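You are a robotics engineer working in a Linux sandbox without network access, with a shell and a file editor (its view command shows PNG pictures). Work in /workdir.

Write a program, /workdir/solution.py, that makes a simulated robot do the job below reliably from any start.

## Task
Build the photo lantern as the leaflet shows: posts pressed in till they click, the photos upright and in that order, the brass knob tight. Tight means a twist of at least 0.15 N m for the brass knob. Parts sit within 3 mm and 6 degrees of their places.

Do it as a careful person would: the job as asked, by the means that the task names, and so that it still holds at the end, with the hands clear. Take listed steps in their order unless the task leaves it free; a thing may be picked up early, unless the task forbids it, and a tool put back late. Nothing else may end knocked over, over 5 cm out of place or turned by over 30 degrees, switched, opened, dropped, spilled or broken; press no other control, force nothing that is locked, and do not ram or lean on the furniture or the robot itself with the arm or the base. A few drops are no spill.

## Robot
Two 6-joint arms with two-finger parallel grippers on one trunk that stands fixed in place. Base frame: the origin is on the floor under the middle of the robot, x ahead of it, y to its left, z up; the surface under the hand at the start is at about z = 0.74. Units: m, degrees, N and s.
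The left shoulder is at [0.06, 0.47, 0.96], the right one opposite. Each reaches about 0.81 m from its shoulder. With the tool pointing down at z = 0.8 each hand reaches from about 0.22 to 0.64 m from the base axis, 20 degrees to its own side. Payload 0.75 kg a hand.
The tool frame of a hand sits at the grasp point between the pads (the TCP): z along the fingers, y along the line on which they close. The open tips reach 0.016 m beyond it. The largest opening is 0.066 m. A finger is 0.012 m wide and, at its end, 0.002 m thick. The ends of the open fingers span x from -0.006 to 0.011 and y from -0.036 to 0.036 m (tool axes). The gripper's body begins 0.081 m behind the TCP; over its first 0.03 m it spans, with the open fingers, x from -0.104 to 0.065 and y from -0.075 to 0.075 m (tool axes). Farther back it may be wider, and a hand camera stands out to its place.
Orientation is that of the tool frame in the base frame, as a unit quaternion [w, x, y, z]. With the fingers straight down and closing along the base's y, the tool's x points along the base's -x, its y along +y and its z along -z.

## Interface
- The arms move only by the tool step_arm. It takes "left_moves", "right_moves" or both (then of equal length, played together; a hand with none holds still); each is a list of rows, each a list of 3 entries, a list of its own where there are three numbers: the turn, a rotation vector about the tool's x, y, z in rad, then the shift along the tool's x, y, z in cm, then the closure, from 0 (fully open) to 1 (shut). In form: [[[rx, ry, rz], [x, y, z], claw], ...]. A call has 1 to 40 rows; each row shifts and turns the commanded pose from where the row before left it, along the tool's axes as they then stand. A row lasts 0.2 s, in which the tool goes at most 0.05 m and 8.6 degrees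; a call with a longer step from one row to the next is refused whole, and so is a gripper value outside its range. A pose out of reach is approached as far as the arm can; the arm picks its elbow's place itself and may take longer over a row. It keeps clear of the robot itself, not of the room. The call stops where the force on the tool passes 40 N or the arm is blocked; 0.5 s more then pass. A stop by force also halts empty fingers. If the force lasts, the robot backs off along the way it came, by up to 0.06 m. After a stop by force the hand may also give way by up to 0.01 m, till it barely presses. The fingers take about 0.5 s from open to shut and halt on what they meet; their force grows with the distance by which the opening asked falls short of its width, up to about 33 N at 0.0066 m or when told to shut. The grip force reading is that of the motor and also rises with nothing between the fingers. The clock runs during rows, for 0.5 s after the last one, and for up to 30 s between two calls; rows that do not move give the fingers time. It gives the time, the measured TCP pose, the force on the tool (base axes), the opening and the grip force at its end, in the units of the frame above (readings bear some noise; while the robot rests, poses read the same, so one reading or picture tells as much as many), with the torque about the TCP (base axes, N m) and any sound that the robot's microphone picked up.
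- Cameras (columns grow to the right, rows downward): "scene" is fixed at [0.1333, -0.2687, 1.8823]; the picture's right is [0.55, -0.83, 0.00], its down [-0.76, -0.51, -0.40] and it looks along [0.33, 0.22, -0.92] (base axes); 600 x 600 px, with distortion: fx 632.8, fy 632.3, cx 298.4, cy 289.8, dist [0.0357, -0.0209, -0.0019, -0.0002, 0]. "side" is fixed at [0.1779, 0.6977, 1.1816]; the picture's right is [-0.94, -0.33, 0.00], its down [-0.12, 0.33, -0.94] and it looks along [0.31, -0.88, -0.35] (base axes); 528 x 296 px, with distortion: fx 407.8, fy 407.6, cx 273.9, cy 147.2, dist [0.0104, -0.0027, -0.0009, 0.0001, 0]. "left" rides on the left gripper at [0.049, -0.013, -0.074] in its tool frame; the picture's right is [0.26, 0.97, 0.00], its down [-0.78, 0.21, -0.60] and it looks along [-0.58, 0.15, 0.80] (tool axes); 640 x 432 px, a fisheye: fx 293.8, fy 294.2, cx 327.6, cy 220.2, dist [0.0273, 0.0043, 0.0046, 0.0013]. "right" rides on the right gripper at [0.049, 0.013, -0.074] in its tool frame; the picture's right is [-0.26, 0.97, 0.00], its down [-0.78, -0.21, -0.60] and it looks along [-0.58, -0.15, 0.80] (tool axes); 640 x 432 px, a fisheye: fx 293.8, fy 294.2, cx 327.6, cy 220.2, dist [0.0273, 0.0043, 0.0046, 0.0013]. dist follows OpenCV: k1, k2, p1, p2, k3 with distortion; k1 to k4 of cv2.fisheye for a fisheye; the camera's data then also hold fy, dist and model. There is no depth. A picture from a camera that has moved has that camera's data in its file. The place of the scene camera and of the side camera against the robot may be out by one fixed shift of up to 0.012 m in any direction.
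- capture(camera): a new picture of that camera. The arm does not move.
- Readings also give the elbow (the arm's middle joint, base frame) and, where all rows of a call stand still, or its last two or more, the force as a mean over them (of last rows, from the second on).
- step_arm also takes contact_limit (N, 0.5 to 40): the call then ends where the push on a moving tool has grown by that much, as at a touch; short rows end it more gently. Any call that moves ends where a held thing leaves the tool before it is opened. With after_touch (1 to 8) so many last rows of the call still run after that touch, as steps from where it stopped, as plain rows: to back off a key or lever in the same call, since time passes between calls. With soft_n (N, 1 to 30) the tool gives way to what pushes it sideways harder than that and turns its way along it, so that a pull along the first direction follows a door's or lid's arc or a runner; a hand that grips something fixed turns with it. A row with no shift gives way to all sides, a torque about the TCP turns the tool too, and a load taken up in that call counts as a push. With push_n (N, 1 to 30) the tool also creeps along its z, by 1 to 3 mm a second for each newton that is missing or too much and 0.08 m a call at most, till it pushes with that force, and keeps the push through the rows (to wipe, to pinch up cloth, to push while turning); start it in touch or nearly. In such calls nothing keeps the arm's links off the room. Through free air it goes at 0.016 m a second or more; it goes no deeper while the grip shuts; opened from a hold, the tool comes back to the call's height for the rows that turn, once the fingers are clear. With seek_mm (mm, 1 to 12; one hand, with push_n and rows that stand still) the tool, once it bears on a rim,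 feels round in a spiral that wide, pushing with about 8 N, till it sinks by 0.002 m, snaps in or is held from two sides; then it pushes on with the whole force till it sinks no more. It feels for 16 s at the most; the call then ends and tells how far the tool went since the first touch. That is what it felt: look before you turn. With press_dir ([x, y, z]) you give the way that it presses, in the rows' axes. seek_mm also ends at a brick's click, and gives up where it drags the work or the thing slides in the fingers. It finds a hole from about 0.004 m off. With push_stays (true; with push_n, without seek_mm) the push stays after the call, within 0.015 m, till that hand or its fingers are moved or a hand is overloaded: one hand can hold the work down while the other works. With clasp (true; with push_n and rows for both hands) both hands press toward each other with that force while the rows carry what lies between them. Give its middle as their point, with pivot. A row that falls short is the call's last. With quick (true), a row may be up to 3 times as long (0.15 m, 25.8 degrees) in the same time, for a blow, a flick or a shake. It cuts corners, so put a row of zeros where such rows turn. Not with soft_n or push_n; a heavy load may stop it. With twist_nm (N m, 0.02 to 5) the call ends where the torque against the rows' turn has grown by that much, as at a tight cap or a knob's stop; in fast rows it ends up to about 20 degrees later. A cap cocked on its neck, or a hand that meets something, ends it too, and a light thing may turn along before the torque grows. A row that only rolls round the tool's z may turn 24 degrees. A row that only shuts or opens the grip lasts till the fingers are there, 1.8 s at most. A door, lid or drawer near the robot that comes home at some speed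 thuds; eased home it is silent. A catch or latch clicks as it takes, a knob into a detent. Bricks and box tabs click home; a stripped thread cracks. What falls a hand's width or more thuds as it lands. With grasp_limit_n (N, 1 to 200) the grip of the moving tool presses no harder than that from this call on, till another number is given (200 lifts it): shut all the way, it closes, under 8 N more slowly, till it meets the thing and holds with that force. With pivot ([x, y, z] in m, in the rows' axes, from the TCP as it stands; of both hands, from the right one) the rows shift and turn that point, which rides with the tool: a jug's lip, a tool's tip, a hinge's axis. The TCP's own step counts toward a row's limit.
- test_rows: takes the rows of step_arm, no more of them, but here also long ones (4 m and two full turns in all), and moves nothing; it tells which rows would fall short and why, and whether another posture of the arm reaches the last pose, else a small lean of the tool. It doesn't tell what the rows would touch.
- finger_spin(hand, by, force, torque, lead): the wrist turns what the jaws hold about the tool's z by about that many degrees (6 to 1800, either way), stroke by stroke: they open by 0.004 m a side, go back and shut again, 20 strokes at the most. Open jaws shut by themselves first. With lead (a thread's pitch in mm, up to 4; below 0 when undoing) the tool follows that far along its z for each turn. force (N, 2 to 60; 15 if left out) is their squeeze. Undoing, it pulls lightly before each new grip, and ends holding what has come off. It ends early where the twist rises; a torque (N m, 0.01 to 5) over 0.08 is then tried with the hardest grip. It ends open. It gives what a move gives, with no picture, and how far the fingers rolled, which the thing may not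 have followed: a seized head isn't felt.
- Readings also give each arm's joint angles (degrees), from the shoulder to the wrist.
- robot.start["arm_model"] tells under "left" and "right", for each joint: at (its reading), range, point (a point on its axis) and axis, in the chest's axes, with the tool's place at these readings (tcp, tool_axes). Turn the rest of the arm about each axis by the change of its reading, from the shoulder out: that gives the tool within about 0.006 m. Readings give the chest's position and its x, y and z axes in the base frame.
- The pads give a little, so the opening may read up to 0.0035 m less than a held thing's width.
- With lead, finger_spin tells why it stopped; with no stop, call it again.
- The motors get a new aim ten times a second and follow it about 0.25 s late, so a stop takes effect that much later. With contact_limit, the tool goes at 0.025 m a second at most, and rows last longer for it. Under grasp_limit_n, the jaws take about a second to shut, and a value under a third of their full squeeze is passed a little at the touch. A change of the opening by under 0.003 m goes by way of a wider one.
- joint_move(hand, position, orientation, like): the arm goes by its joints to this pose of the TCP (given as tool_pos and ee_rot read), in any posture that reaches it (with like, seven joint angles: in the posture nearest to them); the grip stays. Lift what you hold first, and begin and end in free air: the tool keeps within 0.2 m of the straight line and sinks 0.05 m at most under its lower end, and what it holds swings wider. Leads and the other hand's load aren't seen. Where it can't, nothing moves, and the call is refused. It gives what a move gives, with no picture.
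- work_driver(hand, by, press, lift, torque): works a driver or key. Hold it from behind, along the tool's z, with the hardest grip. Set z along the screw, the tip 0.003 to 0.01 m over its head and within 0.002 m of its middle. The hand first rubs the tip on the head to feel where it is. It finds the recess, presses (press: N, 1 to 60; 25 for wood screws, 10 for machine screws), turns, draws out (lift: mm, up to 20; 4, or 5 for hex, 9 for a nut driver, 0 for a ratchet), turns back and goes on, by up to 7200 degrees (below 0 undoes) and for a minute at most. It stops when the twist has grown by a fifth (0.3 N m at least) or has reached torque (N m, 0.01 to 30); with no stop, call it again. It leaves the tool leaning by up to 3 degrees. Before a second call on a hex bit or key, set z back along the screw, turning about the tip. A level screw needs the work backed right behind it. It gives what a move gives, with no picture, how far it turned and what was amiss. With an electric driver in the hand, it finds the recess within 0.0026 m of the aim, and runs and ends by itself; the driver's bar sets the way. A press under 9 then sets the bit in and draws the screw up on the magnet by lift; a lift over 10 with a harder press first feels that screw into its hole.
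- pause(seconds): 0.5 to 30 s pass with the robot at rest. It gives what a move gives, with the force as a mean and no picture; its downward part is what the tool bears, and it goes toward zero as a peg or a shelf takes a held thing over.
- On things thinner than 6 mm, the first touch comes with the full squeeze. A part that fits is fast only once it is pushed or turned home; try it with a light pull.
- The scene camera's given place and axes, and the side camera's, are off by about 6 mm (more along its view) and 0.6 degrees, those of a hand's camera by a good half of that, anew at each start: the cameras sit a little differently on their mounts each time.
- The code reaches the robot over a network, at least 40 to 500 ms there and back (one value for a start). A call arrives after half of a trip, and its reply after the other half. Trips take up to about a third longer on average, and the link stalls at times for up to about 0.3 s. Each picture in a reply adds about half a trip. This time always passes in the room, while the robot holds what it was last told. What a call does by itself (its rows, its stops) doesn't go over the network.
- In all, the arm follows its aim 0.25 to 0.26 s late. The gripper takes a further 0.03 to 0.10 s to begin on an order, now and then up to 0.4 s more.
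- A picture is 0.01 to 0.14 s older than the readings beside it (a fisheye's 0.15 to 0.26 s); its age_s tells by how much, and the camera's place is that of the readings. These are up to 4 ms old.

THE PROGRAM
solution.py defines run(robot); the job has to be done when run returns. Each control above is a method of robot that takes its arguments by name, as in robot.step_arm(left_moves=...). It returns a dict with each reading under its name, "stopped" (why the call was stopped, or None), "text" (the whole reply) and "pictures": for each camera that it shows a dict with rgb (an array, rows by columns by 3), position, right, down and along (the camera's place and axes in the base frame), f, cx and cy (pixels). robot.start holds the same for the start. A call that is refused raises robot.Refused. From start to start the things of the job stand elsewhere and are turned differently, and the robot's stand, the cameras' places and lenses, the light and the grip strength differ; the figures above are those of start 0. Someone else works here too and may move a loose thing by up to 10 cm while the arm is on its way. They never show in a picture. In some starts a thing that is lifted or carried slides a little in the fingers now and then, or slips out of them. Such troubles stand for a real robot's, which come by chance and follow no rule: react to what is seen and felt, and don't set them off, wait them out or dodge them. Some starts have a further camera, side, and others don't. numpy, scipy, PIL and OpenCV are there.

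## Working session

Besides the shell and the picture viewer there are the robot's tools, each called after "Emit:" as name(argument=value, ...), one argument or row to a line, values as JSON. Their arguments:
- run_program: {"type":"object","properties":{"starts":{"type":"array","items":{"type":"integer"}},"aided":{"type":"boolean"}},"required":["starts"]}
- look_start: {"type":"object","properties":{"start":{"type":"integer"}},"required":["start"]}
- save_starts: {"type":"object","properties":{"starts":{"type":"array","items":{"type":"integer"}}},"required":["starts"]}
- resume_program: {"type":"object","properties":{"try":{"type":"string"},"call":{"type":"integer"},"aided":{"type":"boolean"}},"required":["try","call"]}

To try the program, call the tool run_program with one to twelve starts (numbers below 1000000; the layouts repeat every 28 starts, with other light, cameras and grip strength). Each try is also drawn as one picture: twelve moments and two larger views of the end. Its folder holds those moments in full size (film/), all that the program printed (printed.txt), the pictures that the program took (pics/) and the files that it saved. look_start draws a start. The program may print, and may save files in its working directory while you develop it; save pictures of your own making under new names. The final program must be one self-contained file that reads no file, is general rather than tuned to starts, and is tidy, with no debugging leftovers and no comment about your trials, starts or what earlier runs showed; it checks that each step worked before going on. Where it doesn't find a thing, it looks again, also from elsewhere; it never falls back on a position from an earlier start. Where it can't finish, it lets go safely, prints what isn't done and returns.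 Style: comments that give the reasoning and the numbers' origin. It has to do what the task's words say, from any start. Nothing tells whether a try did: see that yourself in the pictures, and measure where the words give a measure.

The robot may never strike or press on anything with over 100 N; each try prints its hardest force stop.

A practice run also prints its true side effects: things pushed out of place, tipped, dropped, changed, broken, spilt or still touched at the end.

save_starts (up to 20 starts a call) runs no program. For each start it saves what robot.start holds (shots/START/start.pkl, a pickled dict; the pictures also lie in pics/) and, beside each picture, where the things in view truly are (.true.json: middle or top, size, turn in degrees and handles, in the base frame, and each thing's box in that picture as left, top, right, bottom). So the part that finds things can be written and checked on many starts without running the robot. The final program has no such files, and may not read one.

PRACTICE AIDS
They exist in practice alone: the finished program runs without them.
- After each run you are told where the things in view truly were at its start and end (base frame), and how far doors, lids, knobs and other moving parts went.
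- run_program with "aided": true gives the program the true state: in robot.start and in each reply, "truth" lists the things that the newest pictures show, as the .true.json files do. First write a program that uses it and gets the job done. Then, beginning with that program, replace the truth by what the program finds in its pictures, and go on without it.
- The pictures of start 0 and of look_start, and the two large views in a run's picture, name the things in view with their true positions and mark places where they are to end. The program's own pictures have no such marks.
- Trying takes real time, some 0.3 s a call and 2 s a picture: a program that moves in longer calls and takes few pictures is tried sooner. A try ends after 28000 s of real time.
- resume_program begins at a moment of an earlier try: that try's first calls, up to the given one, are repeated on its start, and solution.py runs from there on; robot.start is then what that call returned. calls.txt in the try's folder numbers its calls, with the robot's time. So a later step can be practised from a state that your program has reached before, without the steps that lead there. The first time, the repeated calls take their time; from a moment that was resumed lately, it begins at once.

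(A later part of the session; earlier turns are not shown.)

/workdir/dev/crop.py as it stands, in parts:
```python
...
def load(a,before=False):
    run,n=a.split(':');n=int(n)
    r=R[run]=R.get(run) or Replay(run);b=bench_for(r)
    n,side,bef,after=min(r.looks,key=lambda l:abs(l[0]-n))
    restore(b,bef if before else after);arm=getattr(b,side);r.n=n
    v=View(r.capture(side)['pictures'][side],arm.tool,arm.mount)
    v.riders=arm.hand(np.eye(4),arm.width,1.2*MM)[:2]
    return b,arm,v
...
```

```bash
cd /workdir && ls runs | tail -8; for r in runs/024*; do echo $r; grep -c TROUBLE $r/log.txt; grep TROUBLE $r/log.txt | cut -c1-150 | head -20; done; cat dev/hook.py; cat dev/tip.py
```

```text
023_start26
023_start27
024_start12
024_start16
024_start20
024_start25
024_start4
024_start7
runs/024_start12
2
TROUBLE 44 out of reach
TROUBLE 233 stopped in row 1 (right hand): the held thing left the tool; the commanded pose is now the measured one
runs/024_start16
13
TROUBLE 118 the knob has fallen over and can't be stood up
TROUBLE 216 the cowl has fallen over and can't be stood up
TROUBLE 300 the cowl has fallen over and can't be stood up
TROUBLE 302 the cowl has fallen over and can't be stood up
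TROUBLE 304 the cowl has fallen over and can't be stood up
TROUBLE 369 the knob isn't where it was
TROUBLE 387 the knob isn't where it was
TROUBLE 451 the cowl has fallen over and can't be stood up
TROUBLE 453 the cowl has fallen over and can't be stood up
TROUBLE 455 the cowl has fallen over and can't be stood up
TROUBLE 457 the cowl has fallen over and can't be stood up
TROUBLE in set-up the knob isn't where it was
TROUBLE 496 the knob lies the other way up
runs/024_start20
2
TROUBLE in set-up stopped in row 18 (right hand): the held thing left the tool; the commanded pose is now the measured one
TROUBLE 287 the knob lies the other way up
runs/024_start25
10
TROUBLE 93 the cowl has fallen over and can't be stood up
TROUBLE 95 the cowl has fallen over and can't be stood up
TROUBLE 97 the cowl has fallen over and can't be stood up
TROUBLE 99 the cowl has fallen over and can't be stood up
TROUBLE in set-up stopped in row 8 (right hand): the held thing left the tool; the commanded pose is now the measured one
TROUBLE 155 the cowl has fallen over and can't be stood up
TROUBLE 157 the cowl has fallen over and can't be stood up
TROUBLE 159 the cowl has fallen over and can't be stood up
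TROUBLE 161 the cowl has fallen over and can't be stood up
TROUBLE in set-up the knob isn't where it was
runs/024_start4
10
TROUBLE in set-up the knob isn't where it was
TROUBLE 85 the knob isn't where it was
TROUBLE 109 the knob can't be brought there as it is held
TROUBLE 129 the knob isn't where it was
TROUBLE 151 the knob can't be brought there as it is held
TROUBLE in set-up no hand can bring the knob there
TROUBLE 184 the knob has fallen over and can't be stood up
TROUBLE 186 the knob has fallen over and can't be stood up
TROUBLE 188 the knob has fallen over and can't be stood up
TROUBLE 190 the knob has fallen over and can't be stood up
runs/024_start7
12
TROUBLE in set-up out of reach
TROUBLE 82 out of reach
TROUBLE 84 out of reach
TROUBLE 86 out of reach
TROUBLE 88 out of reach
TROUBLE in set-up the fingers didn't close on the knob
TROUBLE in set-up out of reach
TROUBLE 141 out of reach
TROUBLE 143 out of reach
TROUBLE 145 out of reach
TROUBLE 147 out of reach
TROUBLE in set-up the fingers didn't close on the knob


# ===== DEV HOOK =====
import pickle, time, traceback, os
np.set_printoptions(precision=2, suppress=True, linewidth=200)
cv2.setNumThreads(1)
LOOKS, CALLS = [], []


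class Spy:
    def __init__(s, r):
        s.r, s.start, s.Refused, s.t, s.truth = r, r.start, r.Refused, 0, {}
        s.n = 0

    def __getattr__(s, name):
        def f(**k):
            o = getattr(s.r, name)(**k)
            s.n += 1
            s.t = o.get('t', s.t)
            s.truth = o.get('truth', s.truth)
            CALLS.append((s.n, name, k, {a: b for a, b in o.items() if a != 'pictures'},
                          {c: {a: b for a, b in p.items() if a != 'rgb'} for c, p in o['pictures'].items()}))
            return o
        return f


def snapshot(b):
    keep = lambda o: {k: (b.parts.index(v) if isinstance(v, Part) else v) for k, v in vars(o).items()
                      if isinstance(v, (np.ndarray, np.bool_, float, int, bool, str, Part, type(None)))}
    return pickle.loads(pickle.dumps(dict(things=[keep(t) for t in [*b.parts, b.board, b.leaflet]], arms=[keep(a) for a in b.arms])))


def restore(b, s):
    for o, d in zip([*b.parts, b.board, b.leaflet, *b.arms], s['things'] + s['arms']):
        vars(o).update({"lost": False, **d})
    for a in b.arms:
        a.load = None if a.load is None else b.parts[a.load]
    for p in b.parts:
        p.carrier = b.parts[p.carrier] if isinstance(p.carrier, int) else None


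LOG = []


def note(*a):
    LOG.append(' '.join(str(x) for x in a))
    if ECHO:
        print(LOG[-1])


ECHO = False


FITS = []


def note_fit(fit, part=None):
    FITS.append(('%s=%.2f/%d' % (part.name[:3].upper(), fit.share(), sum(fit.shown.values()))) if part else '%.2f ' % fit.share() +
                ' '.join('%s:%.2f/%d' % (t.name[:3], fit.share(t), fit.shown[t]) for t in fit.shown if fit.shown[t] > 25 and fit.share(t) < .4))


def state(tag, arm, seat, reply=None):
    low = pose(arm.load.shape.box[0][2] * Z)
    g = both(seat[:3, :3].T) @ gap(arm.load.pose @ low, seat @ low)
    note('   #%d' % arm.robot.n, tag, (g[:3] / MM).round(1), (g[3:] / DEG).round(1), arm.force,
         [l for l in reply["text"].split("\n") if not l.startswith(("left", "right", "chest", "t:"))] or '' if reply else "")


_look = Bench.look


def look(self, arm, *a, **k):
    holder = arm if arm.load else self.other(arm)
    before = snapshot(self); t0 = time.process_time(); tool = arm.tool; grip = holder.grip
    n = self.robot.n + 1
    FITS.clear()
    try:
        return _look(self, arm, *a, **k)
    finally:
        LOOKS.append((n, arm.side, before, snapshot(self)))
        g = gap(arm.tool, tool)
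        slid = gap(pose(-TIP) @ holder.grip @ inverse(grip) @ pose(TIP), np.eye(4)) if holder.load else np.zeros(6)
        note('  #%d t%.0f look %s' % (n, self.robot.t, arm.side[0]), (g[:3] / MM).round(1), (g[3:] / DEG).round(1), ' '.join(FITS), '%.1fs' % (time.process_time() - t0),
             *(['SLID' if norm(slid[:3]) > 2.8 * MM or norm(slid[3:]) > 2.5 * DEG else 'seen', (slid[:3] / MM).round(1), (slid[3:] / DEG).round(1)] if holder.load else []))


Bench.look = look


def survey_truth(self):
    th = {}
    posts = []
    for t in self.robot.start['truth']:
        th[t['name'].split()[-1] if 'photo' not in t['name'] else t['name']] = t
    t = th['spring photo']; a = (t['yaw'] + 90) * DEG
    c = np.array(t['centre']) - turn(a * Z) @ [.0225, .15, 0]
    B = self.board.pose = upright(c[0], c[1], BOARD_Z, a)
    self.leaflet.pose = B @ pose((.304, 0, -.009))
    for p in self.parts:
        p.lost = False; p.cov = spread((1.5, 1.5, .1), (.1, .1, 1))
        if p.name in th:
            t = th[p.name]; p.pose = laid(p.shape, upright(*t['centre'][:2], t['foot_top_z'][0], (t['yaw'] + 90) * DEG), self.board)
    for p, at in zip(self.posts, RACK_PLACES):
        p.pose, p.cov = B @ pose(np.array(at) * MM), spread((.4, .4, .2), 1)
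    for p, i in zip(self.photos, (0, 3, 1, 2)):
        p.pose, p.cov = B @ pose(np.array(STAND_PLACES[i]) * MM, turn(-3 * DEG * Y)), spread((.5, 1, .2), (.2, 1, .5))


if AIDED:
    Bench.survey = survey_truth
_run = run


def run(robot):
    t0 = time.time()
    try:
        _run(Spy(robot))
    except Exception:
        note('\n'.join(l[:200] for l in traceback.format_exc().split('\n') if '^^' not in l)); print(traceback.format_exc()[-150:])
    open('log.txt', 'w').write('\n'.join(LOG) + '\n')
    pickle.dump((LOOKS, CALLS, {k: v for k, v in robot.start.items()}), open('rec.pkl', 'wb'))
    print('real %.0f cpu %.0f MB %d' % (time.time() - t0, time.process_time(), __import__('resource').getrusage(0).ru_maxrss / 1024))
"""Dry run of standing toppled parts up."""
import sys
argv=sys.argv[1:];sys.argv=sys.argv[:1]
exec(open('dry.py').read())
rng=np.random.default_rng(int(argv[0]))
for k in range(int(argv[1])):
    n=int(rng.integers(28));r=Fake(n);b=bench_for(r);survey_truth(b)
    for a in b.arms: b.park(a)
    b.base.pose=b.spots()[0][1];b.give_seats(np.array(square(CORNER, BASE_TOP)) * MM,0)
    part,tilt=[(b.votive,90),(b.knob,90),(b.knob,180),(b.cowl,170),(b.posts[1],90)][k%5]
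    for p in b.parts[1:b.parts.index(part)]: b.build_in(p)
    part.source=part.pose
    while 1:
        c=part.source[:3,3]+rng.random()*(b.base.pose[:3,3]-part.source[:3,3])+rng.normal(size=3)*.04
        part.pose=laid(part.shape,pose(c,tipped(yaw:=rng.random()*360,tilt)),b.board)
        if (room:=min(part.distance(o,.1) for o in b.placed() if o is not part))>0.002 and norm(b.off_seat(part)[:2])>.07: break
    part.fallen=True;LOG.clear();t0=time.time();at=(part.pose[:2,3]*1000).round()
    try: b.stand_up(part);res='ok'
    except Trouble as e: res=str(e)[-25:]
    print(n,part.name,tilt,at,round(yaw),'room',round(room*1000),res,'%.0fs'%(time.time()-t0),[l.split()[-1] if 'tipping' in l else l.split()[3] for l in LOG if 'tipping' in l or l.startswith('TAKE')],flush=True)
```

```bash
cd /workdir && cat dev/sol.py dev/ed.py dev/dryall.sh dev/crop.py | head -220; cat tmp/exp.py
```

```text
"""Loads the sources and the hook; a fake robot for dry runs of planning."""
import glob,sys,pickle,json,time
sys.path.insert(0,'/workdir/dev')
from mont import mont,zoom
import tr
AIDED=False
for _f in sorted(glob.glob('/workdir/src/*.py'))+['/workdir/dev/hook.py']: exec(compile(open(_f).read(),_f,'exec'))
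def draw(v,things,others=(),s=2,gamma=.7,spacing=4):
    im=cv2.resize((255*(v.rgb[...,::-1]/255.)**gamma).astype(np.uint8),None,fx=s,fy=s,interpolation=cv2.INTER_CUBIC)
    m=v.marks(things,others,spacing)
    for p,w in zip(m.pixels,m.weight): cv2.circle(im,tuple(np.round(((p+.5)*s-.5)*16).astype(int)),12,(0,0,255) if w>.5 else (0,255,255),-1,cv2.LINE_AA,4)
    return im
class Fake:
    """Kinematics with backlash only."""
    class Refused(Exception): pass
    def __init__(s,n):
        s.start=tr.start(n);th,p=tr.truth(n);s.start['truth']=list(th.values());s.arms={h:Arm(s,h) for h in('left','right')};s.t=0;s.n=0
        s.q={h:a.q for h,a in s.arms.items()};s.aim={h:a.chain(a.balanced(a.q))[2] for h,a in s.arms.items()};s.w={h:.066 for h in s.arms};s.hold=0.
    noise=0;rng=np.random.default_rng(0);nz=np.zeros(6);amp=1
    def wander(s,h,r,p):
        if s.noise and (norm(p)>.005 or norm(r)>.01*DEG):
            s.nz=.82*s.nz+.57*s.rng.normal(size=6);s.amp=np.hypot(1,norm(p)/1.15)
        return nudged(s.aim[h],s.noise*s.nz*np.r_[[.45*MM*s.amp]*3,[.11*DEG]*3])
    def reply(s):
        o=dict(t=s.t,stopped=None,text='',pictures={})
        for h,a in s.arms.items():
            T=a.chain(s.q[h])[2]
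            o.update({h+'_tool_pos':T[:3,3],h+'_ee_rot':np.roll(Rotation.from_matrix(T[:3,:3]).as_quat(),1),h+'_width':s.w[h],h+'_contact_force':[0,0,0],h+'_torque':[0,0,0],h+'_joint angles':np.insert(s.q[h]*a.signs/DEG,2,0)})
        return o
    def step_arm(s,**k):
        s.n+=1
        for h,a in s.arms.items():
            for r,p,c in k.get(h+'_moves',[]):
                assert norm(r)<8.6*DEG and norm(p)<5 and 0<=c<=1
                s.aim[h]=s.aim[h]@pose(np.array(p)/100,turn(r));qc=a.joints_for(s.wander(h,r,p))[0]-(a.balanced(s.q[h])-s.q[h])*1.05;s.q[h]=np.clip(s.q[h],qc-FRICTION*1.1,qc+FRICTION*1.1);s.w[h]=max(.066*(1-c),s.hold);s.t+=.2
        s.t+=.7;return s.reply()
    def finger_spin(s,**k): return s.reply()
    def pause(s,**k): return s.reply()
class Replay:
    class Refused(Exception): pass
    def __init__(s,run):
        s.dir='/workdir/runs/'+run;s.looks,s.calls,s.start=pickle.load(open(s.dir+'/rec.pkl','rb'));s.t=0;s.n=0;s.calls={c[0]:c for c in s.calls}
        caps=[n for n in sorted(s.calls) if s.calls[n][1]=='capture'];s.files=dict(zip(caps[::-1],sorted(glob.glob(s.dir+'/pics/*.png'),key=lambda f:-int(f.split('/')[-1].split('_')[0]))))
    def pause(s,**k):
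        s.n+=1;return s.calls[s.n][3]
    def capture(s,camera):
        s.n+=1;p=dict(s.calls[s.n][4][camera]);p['rgb']=cv2.imread(s.files[s.n])[...,::-1].copy();return dict(pictures={camera:p})
def bench_for(robot):
    f=Arm.find_camera;Arm.find_camera=lambda s,p:1
    b=Builder(robot);Arm.find_camera=f;return b
def sub(f,a,b,c=1):
    f='/workdir/'+f;s=open(f).read(); assert a in s,(f,a); open(f,'w').write(s.replace(a,b) if c==0 else s.replace(a,b,c))
def between(f,a,b,new):
    f='/workdir/'+f;s=open(f).read(); i=s.index(a); j=s.index(b,i) if b else len(s); open(f,'w').write(s[:i]+new+s[j:])
cd /workdir/dev; export OMP_NUM_THREADS=1
A=""; B=""; i=0; for s in "$@"; do if [ $((i%2)) = 0 ]; then A="$A $s"; else B="$B $s"; fi; i=$((i+1)); done
python3 dry.py $A > ../tmp/d0.txt 2>&1 & python3 dry.py $B > ../tmp/d1.txt 2>&1; wait
cat ../tmp/d0.txt ../tmp/d1.txt | grep -v "^The l\|^Not done\|^fit" | cut -c1-400 | sed 's/  */ /g; s/ 749\.//g'
"""crop.py PART RUN:CALL ... [draw] -> tmp/a.png, zoomed on the part."""
from sol import *
R={}
def load(a,before=False):
    run,n=a.split(':');n=int(n)
    r=R[run]=R.get(run) or Replay(run);b=bench_for(r)
    n,side,bef,after=min(r.looks,key=lambda l:abs(l[0]-n))
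    restore(b,bef if before else after);arm=getattr(b,side);r.n=n
    v=View(r.capture(side)['pictures'][side],arm.tool,arm.mount)
    v.riders=arm.hand(np.eye(4),arm.width,1.2*MM)[:2]
    return b,arm,v
def crop(v,th,marks=True,size=280,grow=1.25):
    c=v.project(th.middle);h=max(12,int(grow*th.radius/norm(th.middle-v.camera[:3,3])*v.focal[0]));s=size/2/h
    M=np.array([[s,0,size/2-s*c[0]],[0,s,size/2-s*c[1]]])
    im=cv2.warpAffine(v.rgb[...,::-1].copy(),M,(size,size),flags=cv2.INTER_CUBIC)
    if marks:
        m=v.marks([th],(),3)
        for p in m.pixels@M[:,:2].T+M[:,2]: cv2.circle(im,tuple(np.round(p*16).astype(int)),14,(0,0,255),-1,cv2.LINE_AA,4)
    return im
if __name__=='__main__':
    args=[a for a in sys.argv[2:] if ':' in a];ims=[]
    for a in args:
        b,arm,v=load(a);ims.append(crop(v,getattr(b,sys.argv[1]),'draw' in sys.argv))
    cv2.imwrite('/workdir/tmp/a.png',mont(ims,5,1,[a[9:] for a in args]))


def _run(robot):
    self = Builder(robot)
    self.survey()
    rng = np.random.default_rng(int(abs(robot.start['left_tool_pos'][1]) * 1e4))
    def tru(part):
        t = [t for t in robot.truth if part.name in t['name'].split()[-1]]
        t = min(t, key=lambda t: norm(np.array(t['centre']) - part.middle)) if t else None
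        note('TRUTH', part.name, t and (t['centre'], t.get('tilt')), part.middle.round(3) * 1000, round(tilt_of(part.pose) / DEG), part.lost)
    for part in (self.knob, self.cowl, self.knob, self.cowl, self.knob):
        try:
            costs = self.takes(part) + np.array([tilt_of(h.tool) * 3 for h in part.holds])
            arm, grasp = self.choose(part, costs)
            self.take(part, arm, grasp); self.lift(arm)
            at = self.handy_places(self.votive, arm, np.eye(3), 1)[0]
            tool = pose(at[:3, 3] + .06 * Z, tipped(np.arctan2(*(at[:3, 3] - arm.shoulder)[1::-1]) / DEG, rng.uniform(15, 40) if part is self.knob else rng.uniform(25, 50)) @ DOWN)
            self.travel(arm, tool)
            arm.set_width(OPEN); arm.set_width(0)
        except Trouble as e:
            note('TROUBLE in set-up', e)
        for attempt in range(4):
            try:
                self.free_hands()
                if any(p.lost for p in self.parts): self.search()
                tru(part)
                if part.lost: break
                self.stand_up(part)
                tru(part)
                break
            except Trouble as e:
                note('TROUBLE', robot.n, e); tru(part)
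        if part.lost:
            part.lost = False
```

```bash
cd /workdir/dev && export OMP_NUM_THREADS=1 && cat > /tmp/a.py <<'E'
import pickle,glob,re,collections
c=collections.Counter()
for f in sorted(glob.glob('/workdir/runs/02[34]*/rec.pkl'))+sorted(glob.glob('/workdir/runs/018*/rec.pkl')):
    L,C,S=pickle.load(open(f,'rb'))
    for n,name,k,o,p in C:
        t=o.get('text','')
        if 'out of reach' in t or 'body' in t:
            side='left' if 'left_moves' in k else 'right'
            print(f.split('/')[-2],n,len(k.get(side+'_moves',[])),[l[:300] for l in t.split('\n') if 'reach' in l or 'body' in l],o[side+'_joint angles'])
E
python3 /tmp/a.py | cut -c1-520; cat dry.py
```

```text
024_start12 44 40 ["left hand out of reach, approached as far as the arm can: row 30 (row 30: the arm would meet the robot's body; short by 0.003 m and 7.0 degrees)"] [27.0, -46.8, 0.0, 162.9, -37.3, 47.1, -99.0]
024_start7 80 24 ['right hand out of reach, approached as far as the arm can: row 22 (row 22: joint 2, 5 at its end (1 is at the shoulder); short by 0.009 m and 2.0 degrees)'] [39.9, 70.3, 0.0, 23.8, 0.4, 125.3, -1.2]
024_start7 82 10 ['right hand out of reach, approached as far as the arm can: row 6 (row 6: joint 5 at its end (1 is at the shoulder); short by 0.005 m and 0.0 degrees)'] [39.9, 69.6, 0.0, 25.7, 0.5, 125.3, -1.2]
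024_start7 84 10 ['right hand out of reach, approached as far as the arm can: row 7 (row 7: joint 5 at its end (1 is at the shoulder); short by 0.005 m and 0.0 degrees)'] [39.9, 66.0, 0.0, 27.6, 0.5, 125.6, -1.2]
024_start7 86 12 ['right hand out of reach, approached as far as the arm can: row 7 (row 7: joint 5 at its end (1 is at the shoulder); short by 0.006 m and 0.0 degrees)'] [39.9, 61.9, 0.0, 30.6, 0.4, 125.4, -1.2]
024_start7 88 12 ['right hand out of reach, approached as far as the arm can: row 6 (row 6: joint 5 at its end (1 is at the shoulder); short by 0.006 m and 0.0 degrees)'] [39.9, 59.4, 0.0, 31.4, 0.4, 125.6, -1.1]
024_start7 139 23 ['right hand out of reach, approached as far as the arm can: row 22 (row 22: joint 2, 5 at its end (1 is at the shoulder); short by 0.006 m and 3.0 degrees)'] [39.7, 70.3, 0.0, 26.6, 0.6, 125.5, -1.3]
024_start7 141 10 ['right hand out of reach, approached as far as the arm can: row 8 (row 8: joint 5 at its end (1 is at the shoulder); short by 0.006 m and 0.0 degrees)'] [39.7, 68.1, 0.0, 29.6, 0.5, 125.5, -1.3]
024_start7 143 10 ['right hand out of reach, approached as far as the arm can: row 7 (row 7: joint 5 at its end (1 is at the shoulder); short by 0.006 m and 0.0 degrees)'] [39.8, 64.4, 0.0, 31.8, 0.5, 125.6, -1.2]
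024_start7 145 10 ['right hand out of reach, approached as far as the arm can: row 6 (row 6: joint 5 at its end (1 is at the shoulder); short by 0.006 m and 0.0 degrees)'] [39.8, 61.4, 0.0, 33.3, 0.5, 125.6, -1.2]
024_start7 147 10 ['right hand out of reach, approached as far as the arm can: row 5 (row 5: joint 5 at its end (1 is at the shoulder); short by 0.005 m and 0.0 degrees)'] [39.8, 59.6, 0.0, 33.7, 0.5, 125.8, -1.2]
"""Planning dry run on true layouts, without pictures."""
from sol import *
import sol
verbose='-v' in sys.argv
sol.ECHO=verbose;sol.ATTEMPTS=1
Bench.survey=survey_truth
Bench.look=lambda s,a,*k,**kk:None
_in=Arm.__init__
def init(s,r,side):
    _in(s,r,side);s.view=View(r.start['pictures'][side],s.tool,s.mount)
Arm.__init__=init
_close=Handler.close_on
def close(part,arm):
    arm.robot.hold=part.width-MM;_close(part,arm)
Handler.close_on=staticmethod(close)
_sw=Arm.set_width
def sw(s,w):
    if w: s.robot.hold=0
    _sw(s,w)
Arm.set_width=sw
_sk=Handler.sink
def sk(arm,place,to,push):
    _sk(arm,place,max(to,.001),100)
    if to<0 and arm.load.name=='post': arm.clicked=True
    return to>=0
Handler.sink=staticmethod(sk)
_st=Builder.stroke
Builder.stroke=lambda s,a,g:_st(s,a,g) or s.off_seat(s.knob)[2]<.0045
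for n in [int(a) for a in sys.argv[1:] if a!='-v']:
    LOG.clear();r=Fake(n);t0=time.time();b=bench_for(r);b.build()
    o=[]
    for l in LOG:
        w=l.split()
        if w[0] in('SPOT','MOVE','TROUBLE') or (w[0]=='TAKES' and w[1]!='{}') or (w[0]=='place' and float(w[2])>5): o.append(l.replace('array',''))
        if w[0]=='PART' and float(w[-1])>3: o.append(l)
        if w[0]=='BRING' and (float(w[-2])>3 or float(w[-1])): o.append(l)
        if w[0]=='close' and float(w[2])>8: o.append(l.strip().replace('array',''))
        if w[0]=='travel' and float(w[4])<-.003: o.append(l.strip())
    print(n,'t %.0f cpu %.0f'%(r.t,time.time()-t0),' | '.join(o),flush=True)
```

```bash
cd /workdir && ls -t dev tmp | head -30; ls -t /tmp/*.py | head; cat dev/$(ls -t dev | head -1); cat dev/fal.py
```

```text
dev:
kprof3.py
brief.sh
hook.py
sf.py
fal.py
btone.py
kprof2.py
kprof.py
crop.py
span.sh
tip.py
t.py
dry.py
calls.py
e1.py
an12.py
sk.py
st.py
sol.py
an11.py
an10.py
an9.py
an8.py
an7.py
an6.py
an5.py
an4.py
an3.py
dryall.sh
/tmp/a.py
/tmp/e1.py
from crop import *
from scipy.optimize import least_squares
U=np.array(ring(1,0,sides=32))[:,:2];eps={}
for s in (4,7,16,20,12,25):
    run='024_start%d'%s;r=R[run]=Replay(run)
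    for n,side,bef,aft in r.looks:
        t=[x for x in r.calls[n+1][3].get('truth',[]) if 'knob' in x['name']]
        if not t or not .757<t[0]['centre'][2]<.764 or any(a['load'] is not None for a in aft['arms']): continue
        t=t[0];A=aft['arms'][side=='left']
        if norm((A['tool']@A['mount'])[:3,3]-t['centre'])>.22: continue
        b,arm,v=load('%s:%d'%(run,n));c=v.project(np.array(t['centre']));h=int(.045/norm(t['centre']-v.camera[:3,3])*v.focal[0]);k=3
        if not v.inside(c,40):continue
        M=np.array([[k,0,k*h-k*c[0]],[0,k,k*h-k*c[1]]]);im=cv2.warpAffine(v.image,M,(2*k*h,)*2,flags=cv2.INTER_CUBIC).clip(0,255)
        w=cv2.warpAffine(tones_against_board(v,b.board,b.parts),M,(2*k*h,)*2)
        m=((w[...,1]>.36)|(im.min(-1)>215)).astype(np.uint8);_,lab=cv2.connectedComponents(m)
        g=(w[...,2]>.15)&(m>0)
        if g.sum()<300: continue
        m=lab==np.bincount(lab[g]).argmax();area=m.sum()/k/k/(v.focal[0]/norm(t['centre']-v.camera[:3,3]))**2*1e6
        rim=(cv2.dilate(m.astype(np.uint8),np.ones((15,15)))>0)&~m
        if not 330<area<680 or (w[rim][:,0]<-1.0).mean()>.12 or (w[m][:,2]<.05).mean()>.15: continue
        pts=(np.argwhere(m)[:,::-1]-k*h)/k+c
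        e=eps.setdefault((s,*t['centre'],t.get('tilt')),[None,[]]);e[1].append((v,(pts@U.T).max(0),n))
        if not b.knob.lost and norm(b.knob.middle-t['centre'])<.03 and abs(tilt_of(b.knob.pose)/DEG-(t.get('tilt') or 0))<10: e[0]=b.knob.pose
    R.clear()
eps=[(k,*e) for k,e in eps.items() if e[0] is not None and len(e[1])>1 and (k[0],k[1])!=(20,.402)]
print([(k[0],k[4],len(o)) for k,_,o in eps])
def prof(p): return (p[7],0),(p[0],p[1]),(p[2],p[3]),(8,p[4]),(3,p[5])
def poses(x): return [nudged(at@pose(.0105*Z),x[8+6*i:14+6*i]*np.r_[[MM]*3,[DEG]*3])@pose(-.0105*Z) for i,(k,at,o) in enumerate(eps)]
def res(x):
    P=np.concatenate([ring(r,z,sides=36) for r,z in prof(x)])*MM;out=[(x[5]-21)*3,(x[0]-12.8)*10,(x[7]-6)*.5]
    for T,(k,at,obs) in zip(poses(x),eps):
        for v,h,n in obs:
            e=(v.project(carry(T,P))@U.T).max(0)+x[6]-h;out+=list(e-.7*U@(e@U)/16)
        out+=[(carry(T,.0105*Z)[2]/MM-749-(12.5 if k[4]==94 else 10.5))*3]+([(tilt_of(T)/DEG-94)*2] if k[4]==94 else list(T[:2,2]/DEG*3))
    return np.r_[out,x[8:]*.01]
f=least_squares(res,np.r_[12.8,3,12,16,18.7,21,0,6,np.zeros(6*len(eps))],loss='soft_l1',max_nfev=15)
print(f.x[:8],np.median(abs(f.fun)))
s=Shape();s.lathe(*prof(f.x));s.circle(3.4,0,kind=HOLE);ims=[];lab=[]
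for T,(k,at,obs) in zip(poses(f.x),eps):
    for v,h,n in obs[-3:]: ims.append(crop(v,Thing('k',s,T),size=175));lab.append('%d:%d'%(k[0],n))
cv2.imwrite('/workdir/tmp/a.png',mont(ims[:32],8,1,lab[:32]))
"""fal.py RUN PART FROM TO: the finder on all pictures in that span."""
from crop import *
run,name,a,z=sys.argv[1],sys.argv[2],int(sys.argv[3]),int(sys.argv[4])
r=R[run]=Replay(run);out=[]
for n in sorted(r.files):
    if not a<=n<=z: continue
    cam=r.calls[n][2]['camera']
    b,arm,v=load('%s:%d'%(run,n-1))
    if cam=='scene':
        r.n=min(r.files)-1;v=View(r.capture('scene')['pictures']['scene'],b.scene);v.find_self([b.board],spread(8,.8));r.n=n-1;v=View(r.capture('scene')['pictures']['scene'],v.anchor)
    p=getattr(b,name);p.lost=p.fallen=True;t=time.time()
    f=b.find(v,p,np.eye(4));vis=[]
    for s,th in f:
        if s>.12 and all(norm(th.middle-m)>.04 for m,_ in vis): vis.append((th.middle,'%.2f %d,%d,%d/%d'%(s,*th.middle/MM,tilt_of(th.pose)/DEG)))
    out.append('#%d%s %s'%(n,cam[0],' | '.join(x[1] for x in vis[:2])))
print(run[4:],name,'; '.join(out),'%.0fs'%(time.time()-t))
```

```bash
cd /workdir && cat src/40*
```

```text
# ---------------------------------------------------------------------------
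# Fitting shapes to the edges in a picture
# ---------------------------------------------------------------------------

PIXEL_SHIFT = -0.5  # the given centre counts from a pixel's corner, OpenCV from its middle
GAMMA = 1.5       # pixel values to this power are about proportional to light
BINS = 12         # directions that edges are sorted into for the coarse search
SPACING = 4.0     # px between the points at which an edge is measured
EDGE_NOISE = 1.5  # px; several times the scatter of one point, as neighbours err together


def contrast(change):
    """The size of a change of red, green and blue. Hue counts more, as shadows have none."""
    return np.sqrt(change.mean(-1) ** 2 + 3 * change.var(-1))


def camera_pose(picture):
    axes = np.c_[picture["right"], picture["down"], picture["along"]]
    return pose(picture["position"], Rotation.from_matrix(axes).as_matrix())


class View:
    """One picture. The camera sits at anchor @ mount; fits move the anchor."""

    def __init__(self, picture, anchor, mount=np.eye(4)):
        self.rgb = np.asarray(picture["rgb"])
        self.fisheye = picture.get("model") == "fisheye"
        self.focal = np.array([picture["f"], picture.get("fy", picture["f"])])
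        self.centre = np.array([picture["cx"], picture["cy"]]) + PIXEL_SHIFT
        self.dist = np.r_[picture.get("dist", []), np.zeros(5)]
        self.anchor, self.mount = anchor, mount
        self.riders = []  # things that hide the view and move with it, in the anchor's frame
        self.image = cv2.GaussianBlur(self.rgb.astype(np.float32), (0, 0), 0.7)
        self.light = cv2.GaussianBlur((self.rgb.astype(np.float32) / 255) ** GAMMA, (0, 0), 0.7)

    @property
    def camera(self):
        return self.anchor @ self.mount

    def project(self, points):
        x, y, z = np.moveaxis(carry(inverse(self.camera), points), -1, 0)
        k = self.dist
        if self.fisheye:
            r = np.hypot(x, y) + 1e-12
            angle = np.minimum(np.arctan2(r, z), 1.6)
            s = angle ** 2
            scale = angle * (1 + s * (k[0] + s * (k[1] + s * (k[2] + s * k[3])))) / r
            u, v = x * scale, y * scale
        else:
            x, y = np.clip(x / np.maximum(z, 1e-3), -1.2, 1.2), np.clip(y / np.maximum(z, 1e-3), -1.2, 1.2)
            s = x * x + y * y
            scale = 1 + s * (k[0] + s * (k[1] + s * k[4]))
            u = x * scale + 2 * k[2] * x * y + k[3] * (s + 2 * x * x)
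            v = y * scale + k[2] * (s + 2 * y * y) + 2 * k[3] * x * y
        return np.stack([u, v], -1) * self.focal + self.centre

    def inside(self, pixels, border=4):
        size = np.array(self.rgb.shape[1::-1])
        ok = ((pixels > border) & (pixels < size - 1 - border)).all(-1)
        if self.fisheye:  # the lens draws a disc of 1.14 focal lengths
            ok &= norm(pixels - self.centre) < 1.14 * self.focal[0] - 2 * border
        return ok

    def sample(self, image, pixels):
        pixels = pixels.astype(np.float32)
        return cv2.remap(image, pixels[..., 0], pixels[..., 1], cv2.INTER_LINEAR, borderMode=cv2.BORDER_REPLICATE)

    def with_riders(self, things):
        return [*things, *(rider.at(self.anchor @ rider.pose) for rider in self.riders)]

    def hidden(self, points, things):
        eye = self.camera[:3, 3]
        rays = (points - eye) / norm(points - eye)[:, None]
        out = np.zeros(len(points), bool)
        for thing in self.with_riders(things):
            back = inverse(thing.pose)
            for solid in thing.shape.solids:
                to = carry(thing.pose, solid.middle) - eye
                near = np.flatnonzero(~out & (to @ to - (rays @ to) ** 2 < (solid.radius + 3 * abs(thing.margin)) ** 2))
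                if len(near):
                    out[near] = solid.hides(carry(back, eye), carry(back, points[near]), thing.margin)
        return out

    def covered(self, things):
        """Which pixels the things and the riders cover."""
        mask = np.zeros(self.rgb.shape[:2], np.uint8)
        for thing in self.with_riders(things):
            for solid in thing.shape.solids:
                points = carry(thing.pose, solid.skin)
                points = points[carry(inverse(self.camera), points)[:, 2] > 0]
                if len(points) > 2:
                    cv2.fillConvexPoly(mask, cv2.convexHull(self.project(points).round().astype(np.int32)), 1)
        return mask > 0

    def marks(self, things, others=(), spacing=SPACING):
        """Points on the edges that the things show, evenly spaced in the picture."""
        eye = self.camera[:3, 3]
        rows = []
        for number, thing in enumerate(things):
            own = thing.shape.seen_from(carry(inverse(thing.pose), eye))
            rows.append(np.c_[carry(thing.pose, own[:, :3]), own[:, 3:6] @ thing.pose[:3, :3].T,
                              own[:, 6:8], own[:, 8] + 10000 * number, np.full(len(own), number)])
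        rows = np.concatenate(rows)
        rows = rows[self.inside(self.project(rows[:, :3]))]
        rows = rows[~self.hidden(rows[:, :3], [*things, *others])]
        pixels = self.project(rows[:, :3])
        along = self.project(rows[:, :3] + 1e-5 * rows[:, 3:6]) - pixels
        length = norm(along) * rows[:, 6] / 1e-5
        across = along[:, ::-1] * (1, -1) / (norm(along)[:, None] + 1e-12)
        keep = np.flatnonzero(np.diff(np.floor(np.cumsum(np.r_[0, length]) / spacing)))
        weight = np.ones(len(keep))
        if len(rows) > 12 and len(keep):
            # Two edges that run side by side within the blur can't be told apart.
            distance, other = cKDTree(pixels).query(pixels[keep], 12)
            parallel = abs(np.einsum("ij,ikj->ik", across[keep], across[other])) > 0.8
            weight[((distance < 2.6) & parallel & (rows[other, 8] != rows[keep, 8:9])).any(1)] = 0.2
            # The board's lines are 1 mm wide, and fade from a picture as they get narrower than a pixel.
            beside = self.project(rows[keep, :3] + MM * np.cross(rows[keep, 3:6], Z)) - pixels[keep]
            weight *= np.where(rows[keep, 7] == LINE, np.interp(abs((beside * across[keep]).sum(1)), (0.3, 1), (0, 1)), 1)
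        return Marks(rows[keep, :3], pixels[keep], across[keep], rows[keep, 7].astype(int),
                     rows[keep, 9].astype(int), weight)

    def motion(self, marks, origin):
        """How the marks' pixels move with a change of pose about origin: n x 2 x 6."""
        shift = np.stack([self.project(marks.points + 1e-5 * axis) - marks.pixels for axis in np.eye(3)], -1) / 1e-5
        return np.concatenate([shift, np.cross((marks.points - origin)[:, None], shift)], -1)

    def peaks(self, marks, reach):
        """Where edges cross each mark's normal (px) and how clear each is (0 to 1)."""
        steps = np.arange(-reach - 4, reach + 5.0)
        middle = marks.pixels[:, None] + steps[:, None] * marks.across[:, None]
        along = (marks.across[:, ::-1] * (1, -1))[:, None]
        light = np.mean([self.sample(self.light, middle + t * along) for t in (-2, -1, 0, 1, 2)], 0)
        profile = 255 * light ** (1 / GAMMA)
        # The lens blurs light, not pixel values, so an edge lies where the light changes fastest.
        response, slope = contrast(light[:, 4:-2] - light[:, 2:-4]), (profile[:, 4:-2] - profile[:, 2:-4]) / 2
        size = contrast(slope)
        clear = size ** 2 / (size ** 2 + 3.0 * size + 2.0 ** 2)
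        clear[(marks.kind == HOLE)[:, None] & (slope.mean(-1) > 0)] = 0
        lines = marks.kind == LINE
        grey = profile[lines].mean(-1)
        before, after = grey[:, 3:-3] - grey[:, :-6], grey[:, 3:-3] - grey[:, 6:]
        height = np.maximum(np.minimum(before, after), 0)
        response[lines], clear[lines] = before + after, height ** 2 / (height ** 2 + 3.5 ** 2)
        a, b, c = response[:, :-2], response[:, 1:-1], response[:, 2:]
        top = (b > a) & (b >= c)
        fine = np.where(top, (a - c) / np.minimum(2 * (a - 2 * b + c), -1e-6), 0)
        return steps[4:-4] + fine, np.where(top, clear[:, 1:-1], 0)

    @functools.lru_cache(maxsize=3)
    def edge_maps(self, blur):
        """For each direction, how near a step (first BINS maps) or a pale line (the others) is."""
        return np.array([np.minimum(cv2.GaussianBlur(edges, (0, 0), blur) * (2.5 * blur), 1).astype(np.float16)
                         for edges in self.thin_edges()])

    @functools.lru_cache(maxsize=1)
    def thin_edges(self):
        dx, dy = (cv2.Sobel(self.image, -1, *order, scale=1 / 8) for order in ((1, 0), (0, 1)))
        grey = self.image.mean(-1)
        grid = np.stack(np.meshgrid(np.arange(grey.shape[1]), np.arange(grey.shape[0])), -1).astype(np.float32)
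        u, v = np.meshgrid(np.arange(-7, 8), np.arange(-7, 8))
        steps, lines, thin_steps, thin_lines = [], [], [], []
        for angle in np.arange(BINS) * np.pi / BINS:
            c, s = np.float32(np.cos(angle)), np.float32(np.sin(angle))

            def smear(image, length):
                kernel = np.exp(-(u * c + v * s) ** 2 / 0.5 - (v * c - u * s) ** 2 / (2 * length ** 2))
                return cv2.filter2D(image, -1, (kernel / kernel.sum()).astype(np.float32))

            def beside(image, distance):
                return np.maximum(*(self.sample(image, grid + np.array([c, s]) * d) for d in (distance, -distance)))

            step = contrast(smear(dx * c + dy * s, 1.5))
            long = smear(grey, 3.5)
            line = np.maximum(long - beside(long, 3), 0)
            steps.append(step)
            lines.append(line)
            thin_steps.append((step >= beside(step, 1)) * step ** 2 / (step ** 2 + 3.0 * step + 3.0 ** 2))
            thin_lines.append((line >= beside(line, 1)) * line ** 2 / (line ** 2 + 3.0 ** 2))
        # An edge counts only in the directions that lie within about 20 degrees of its own.
        for thin, thick, share in ((thin_steps, steps, 0.9), (thin_lines, lines, 0.6)):
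            least = share * functools.reduce(np.maximum, thick)
            for edges, strength in zip(thin, thick):
                edges *= strength > least
        return thin_steps + thin_lines

    def edge_score(self, marks, pixels, blur):
        """How near the marks come to edges of their direction, for each set of pixels that they might have."""
        maps = self.edge_maps(blur)
        layer = np.round(np.arctan2(marks.across[:, 1], marks.across[:, 0]) * BINS / np.pi).astype(int) % BINS
        u, v = (np.clip(pixels[..., i] + 0.5, 0, maps.shape[2 - i] - 1).astype(int) for i in (0, 1))
        return maps[layer + BINS * (marks.kind == LINE), v, u].astype(np.float32) @ marks.weight / (marks.weight.sum() + 1)

    def search(self, marks, origin, cov, count=6, budget=12000):
        """The changes of pose, within cov, that best lay the marks on edges."""
        if len(marks.points) < 8:
            return [np.zeros(6)]
        marks = marks.thinned(300)
        root = np.linalg.cholesky(cov + 1e-14 * np.eye(6))
        motion = self.motion(marks, origin)
        # Try the directions that move the picture most, in steps of equally many pixels.
        _, size, ways = np.linalg.svd((motion @ root).reshape(-1, 6) / np.sqrt(len(motion)), full_matrices=False)
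        step = 3.0
        while np.prod(2 * np.floor(3 * size / step) + 1) > 2 * budget:
            step *= 1.1
        ranges = [np.arange(-n, n + 1) * step / (s + 1e-9) for s, n in zip(size, np.floor(3 * size / step))]
        sigmas = np.stack(np.meshgrid(*ranges), -1).reshape(-1, 6)
        sigmas = sigmas[norm(sigmas) < 3.3]
        changes = sigmas @ ways @ root.T
        score = [self.edge_score(marks, marks.pixels + np.tensordot(some, motion, (1, 2)), 2 if step < 5 else 3)
                 for some in np.array_split(changes, len(changes) // 2000 + 1)]
        score = np.concatenate(score) * (1 - 0.01 * norm(sigmas) ** 2)
        best = []
        while len(best) < count and score.max() > 0:
            top = score.argmax()
            best.append(changes[top])
            score[norm((sigmas - sigmas[top]) * size) < 1.8 * step] = 0
        return best or [np.zeros(6)]

    def fit(self, things, priors, others=(), reaches=(8, 3)):
        """Moves the things in priors (or this view, if it is a key) until the edges match.

        priors maps each to its expected pose and that pose's covariance. Returns
        a Fit: the covariances afterwards and how well each thing's edges were met.
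        """
        keys = list(priors)
        stiffness = np.zeros((6 * len(keys),) * 2)
        for i, key in enumerate(keys):
            stiffness[6 * i:6 * i + 6, 6 * i:6 * i + 6] = np.linalg.inv(priors[key][1] + 1e-12 * np.eye(6))
        total, met, marks = stiffness, np.zeros(0), None
        for reach in reaches:
            marks = self.marks(things, others)
            met = np.zeros(len(marks.points))
            if len(marks.points) < 4:
                break
            places, clear = self.peaks(marks, reach)
            now = [key.anchor if key is self else key.pose for key in keys]
            strayed = np.concatenate([gap(at, priors[key][0]) for key, at in zip(keys, now)])
            columns = []
            for key, at in zip(keys, now):
                moved = np.array([-1 if key is self else key in (thing, thing.carrier) for thing in things])[marks.owner]
                columns.append(np.einsum("i,ij,ijk->ik", moved, marks.across, self.motion(marks, at[:3, 3])))
            jacobian = np.concatenate(columns, 1)
            change = np.zeros(len(strayed))
            # Each mark is drawn to the edges near it, in a window that narrows step by step.
            for window in np.r_[np.geomspace(0.6 * reach, 0.8, 10), 0.8, 0.8]:
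                pull = clear * np.exp(-0.5 * ((places - (jacobian @ change)[:, None]) / window) ** 2)
                met = pull.sum(1)
                aim = (pull * places).sum(1) / (met + 1e-9)
                weight = marks.weight * met / (met + 0.3) / (EDGE_NOISE * max(1, window / 1.5)) ** 2
                total = jacobian.T @ (weight[:, None] * jacobian) + stiffness
                change = np.linalg.solve(total, jacobian.T @ (weight * aim) - stiffness @ strayed)
            for i, (key, at) in enumerate(zip(keys, now)):
                setattr(key, "anchor" if key is self else "pose", nudged(at, change[6 * i:6 * i + 6]))
        cov = np.linalg.inv(total)
        return Fit({key: cov[6 * i:6 * i + 6, 6 * i:6 * i + 6] for i, key in enumerate(keys)},
                   {thing: marks.weight[marks.owner == i].sum() for i, thing in enumerate(things)},
                   {thing: (marks.weight * met)[marks.owner == i].sum() for i, thing in enumerate(things)})

    def find_self(self, things, cov, others=()):
        """Fits this view to things whose poses are known, from the most promising beginnings."""
        expected, tries = self.anchor, []
        for change in self.search(self.marks(things, others), expected[:3, 3], cov, budget=30000):
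            self.anchor = nudged(expected, -change)
            tries.append((self.fit(things, {self: (expected, cov)}, others), self.anchor))
        fit, self.anchor = max(tries, key=lambda found: found[0].share())
        return fit

    def find_thing(self, things, cov, others=(), count=6):
        """Fits the first thing, which lies within cov of its pose and carries the rest, to this view."""
        thing = things[0]
        expected, tries = thing.pose, []
        for change in [np.zeros(6)] + self.search(self.marks(things, others), expected[:3, 3], cov, count):
            thing.pose = nudged(expected, change)
            tries.append((self.fit(things, {thing: (expected, cov)}, others, (6, 4, 3)), thing.pose))
        fit, thing.pose = max(tries, key=lambda found: found[0].share())
        return fit

    def track(self, things, stirred, moved, others):
        """Follows a thing that has most likely only stirred, but may have moved (two covariances)."""
        thing, best = things[0], None
        expected = thing.pose
        for change in (stirred, moved, 6 * moved):
            thing.pose = expected
            fit = self.find_thing(things, thing.cov + change, others, 4)
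            if not best or fit.share() > best[0].share() + 0.03 + 7 / (fit.count() + 4):  # more than by chance
                best = fit, thing.pose
            elif best[0].share() > 0.45:
                break
        fit, thing.pose = best
        return fit


class Marks:
    def __init__(self, points, pixels, across, kind, owner, weight):
        self.points, self.pixels, self.across = points, pixels, across
        self.kind, self.owner, self.weight = kind, owner, weight

    def thinned(self, most):
        which = np.linspace(0, len(self.points) - 1, min(len(self.points), most)).astype(int)
        return Marks(*(value[which] for value in vars(self).values()))


class Fit:
    def __init__(self, cov, shown, met):
        self.cov, self.shown, self.met = cov, shown, met

    def count(self, *things):
        """How many marks the things show (all of them, if none is named)."""
        return sum(self.shown[thing] for thing in things or self.shown)

    def share(self, *things):
        """The share of those marks that lie on edges of the picture."""
        return sum(self.met[thing] for thing in things or self.shown) / (self.count(*things) + 4)
```

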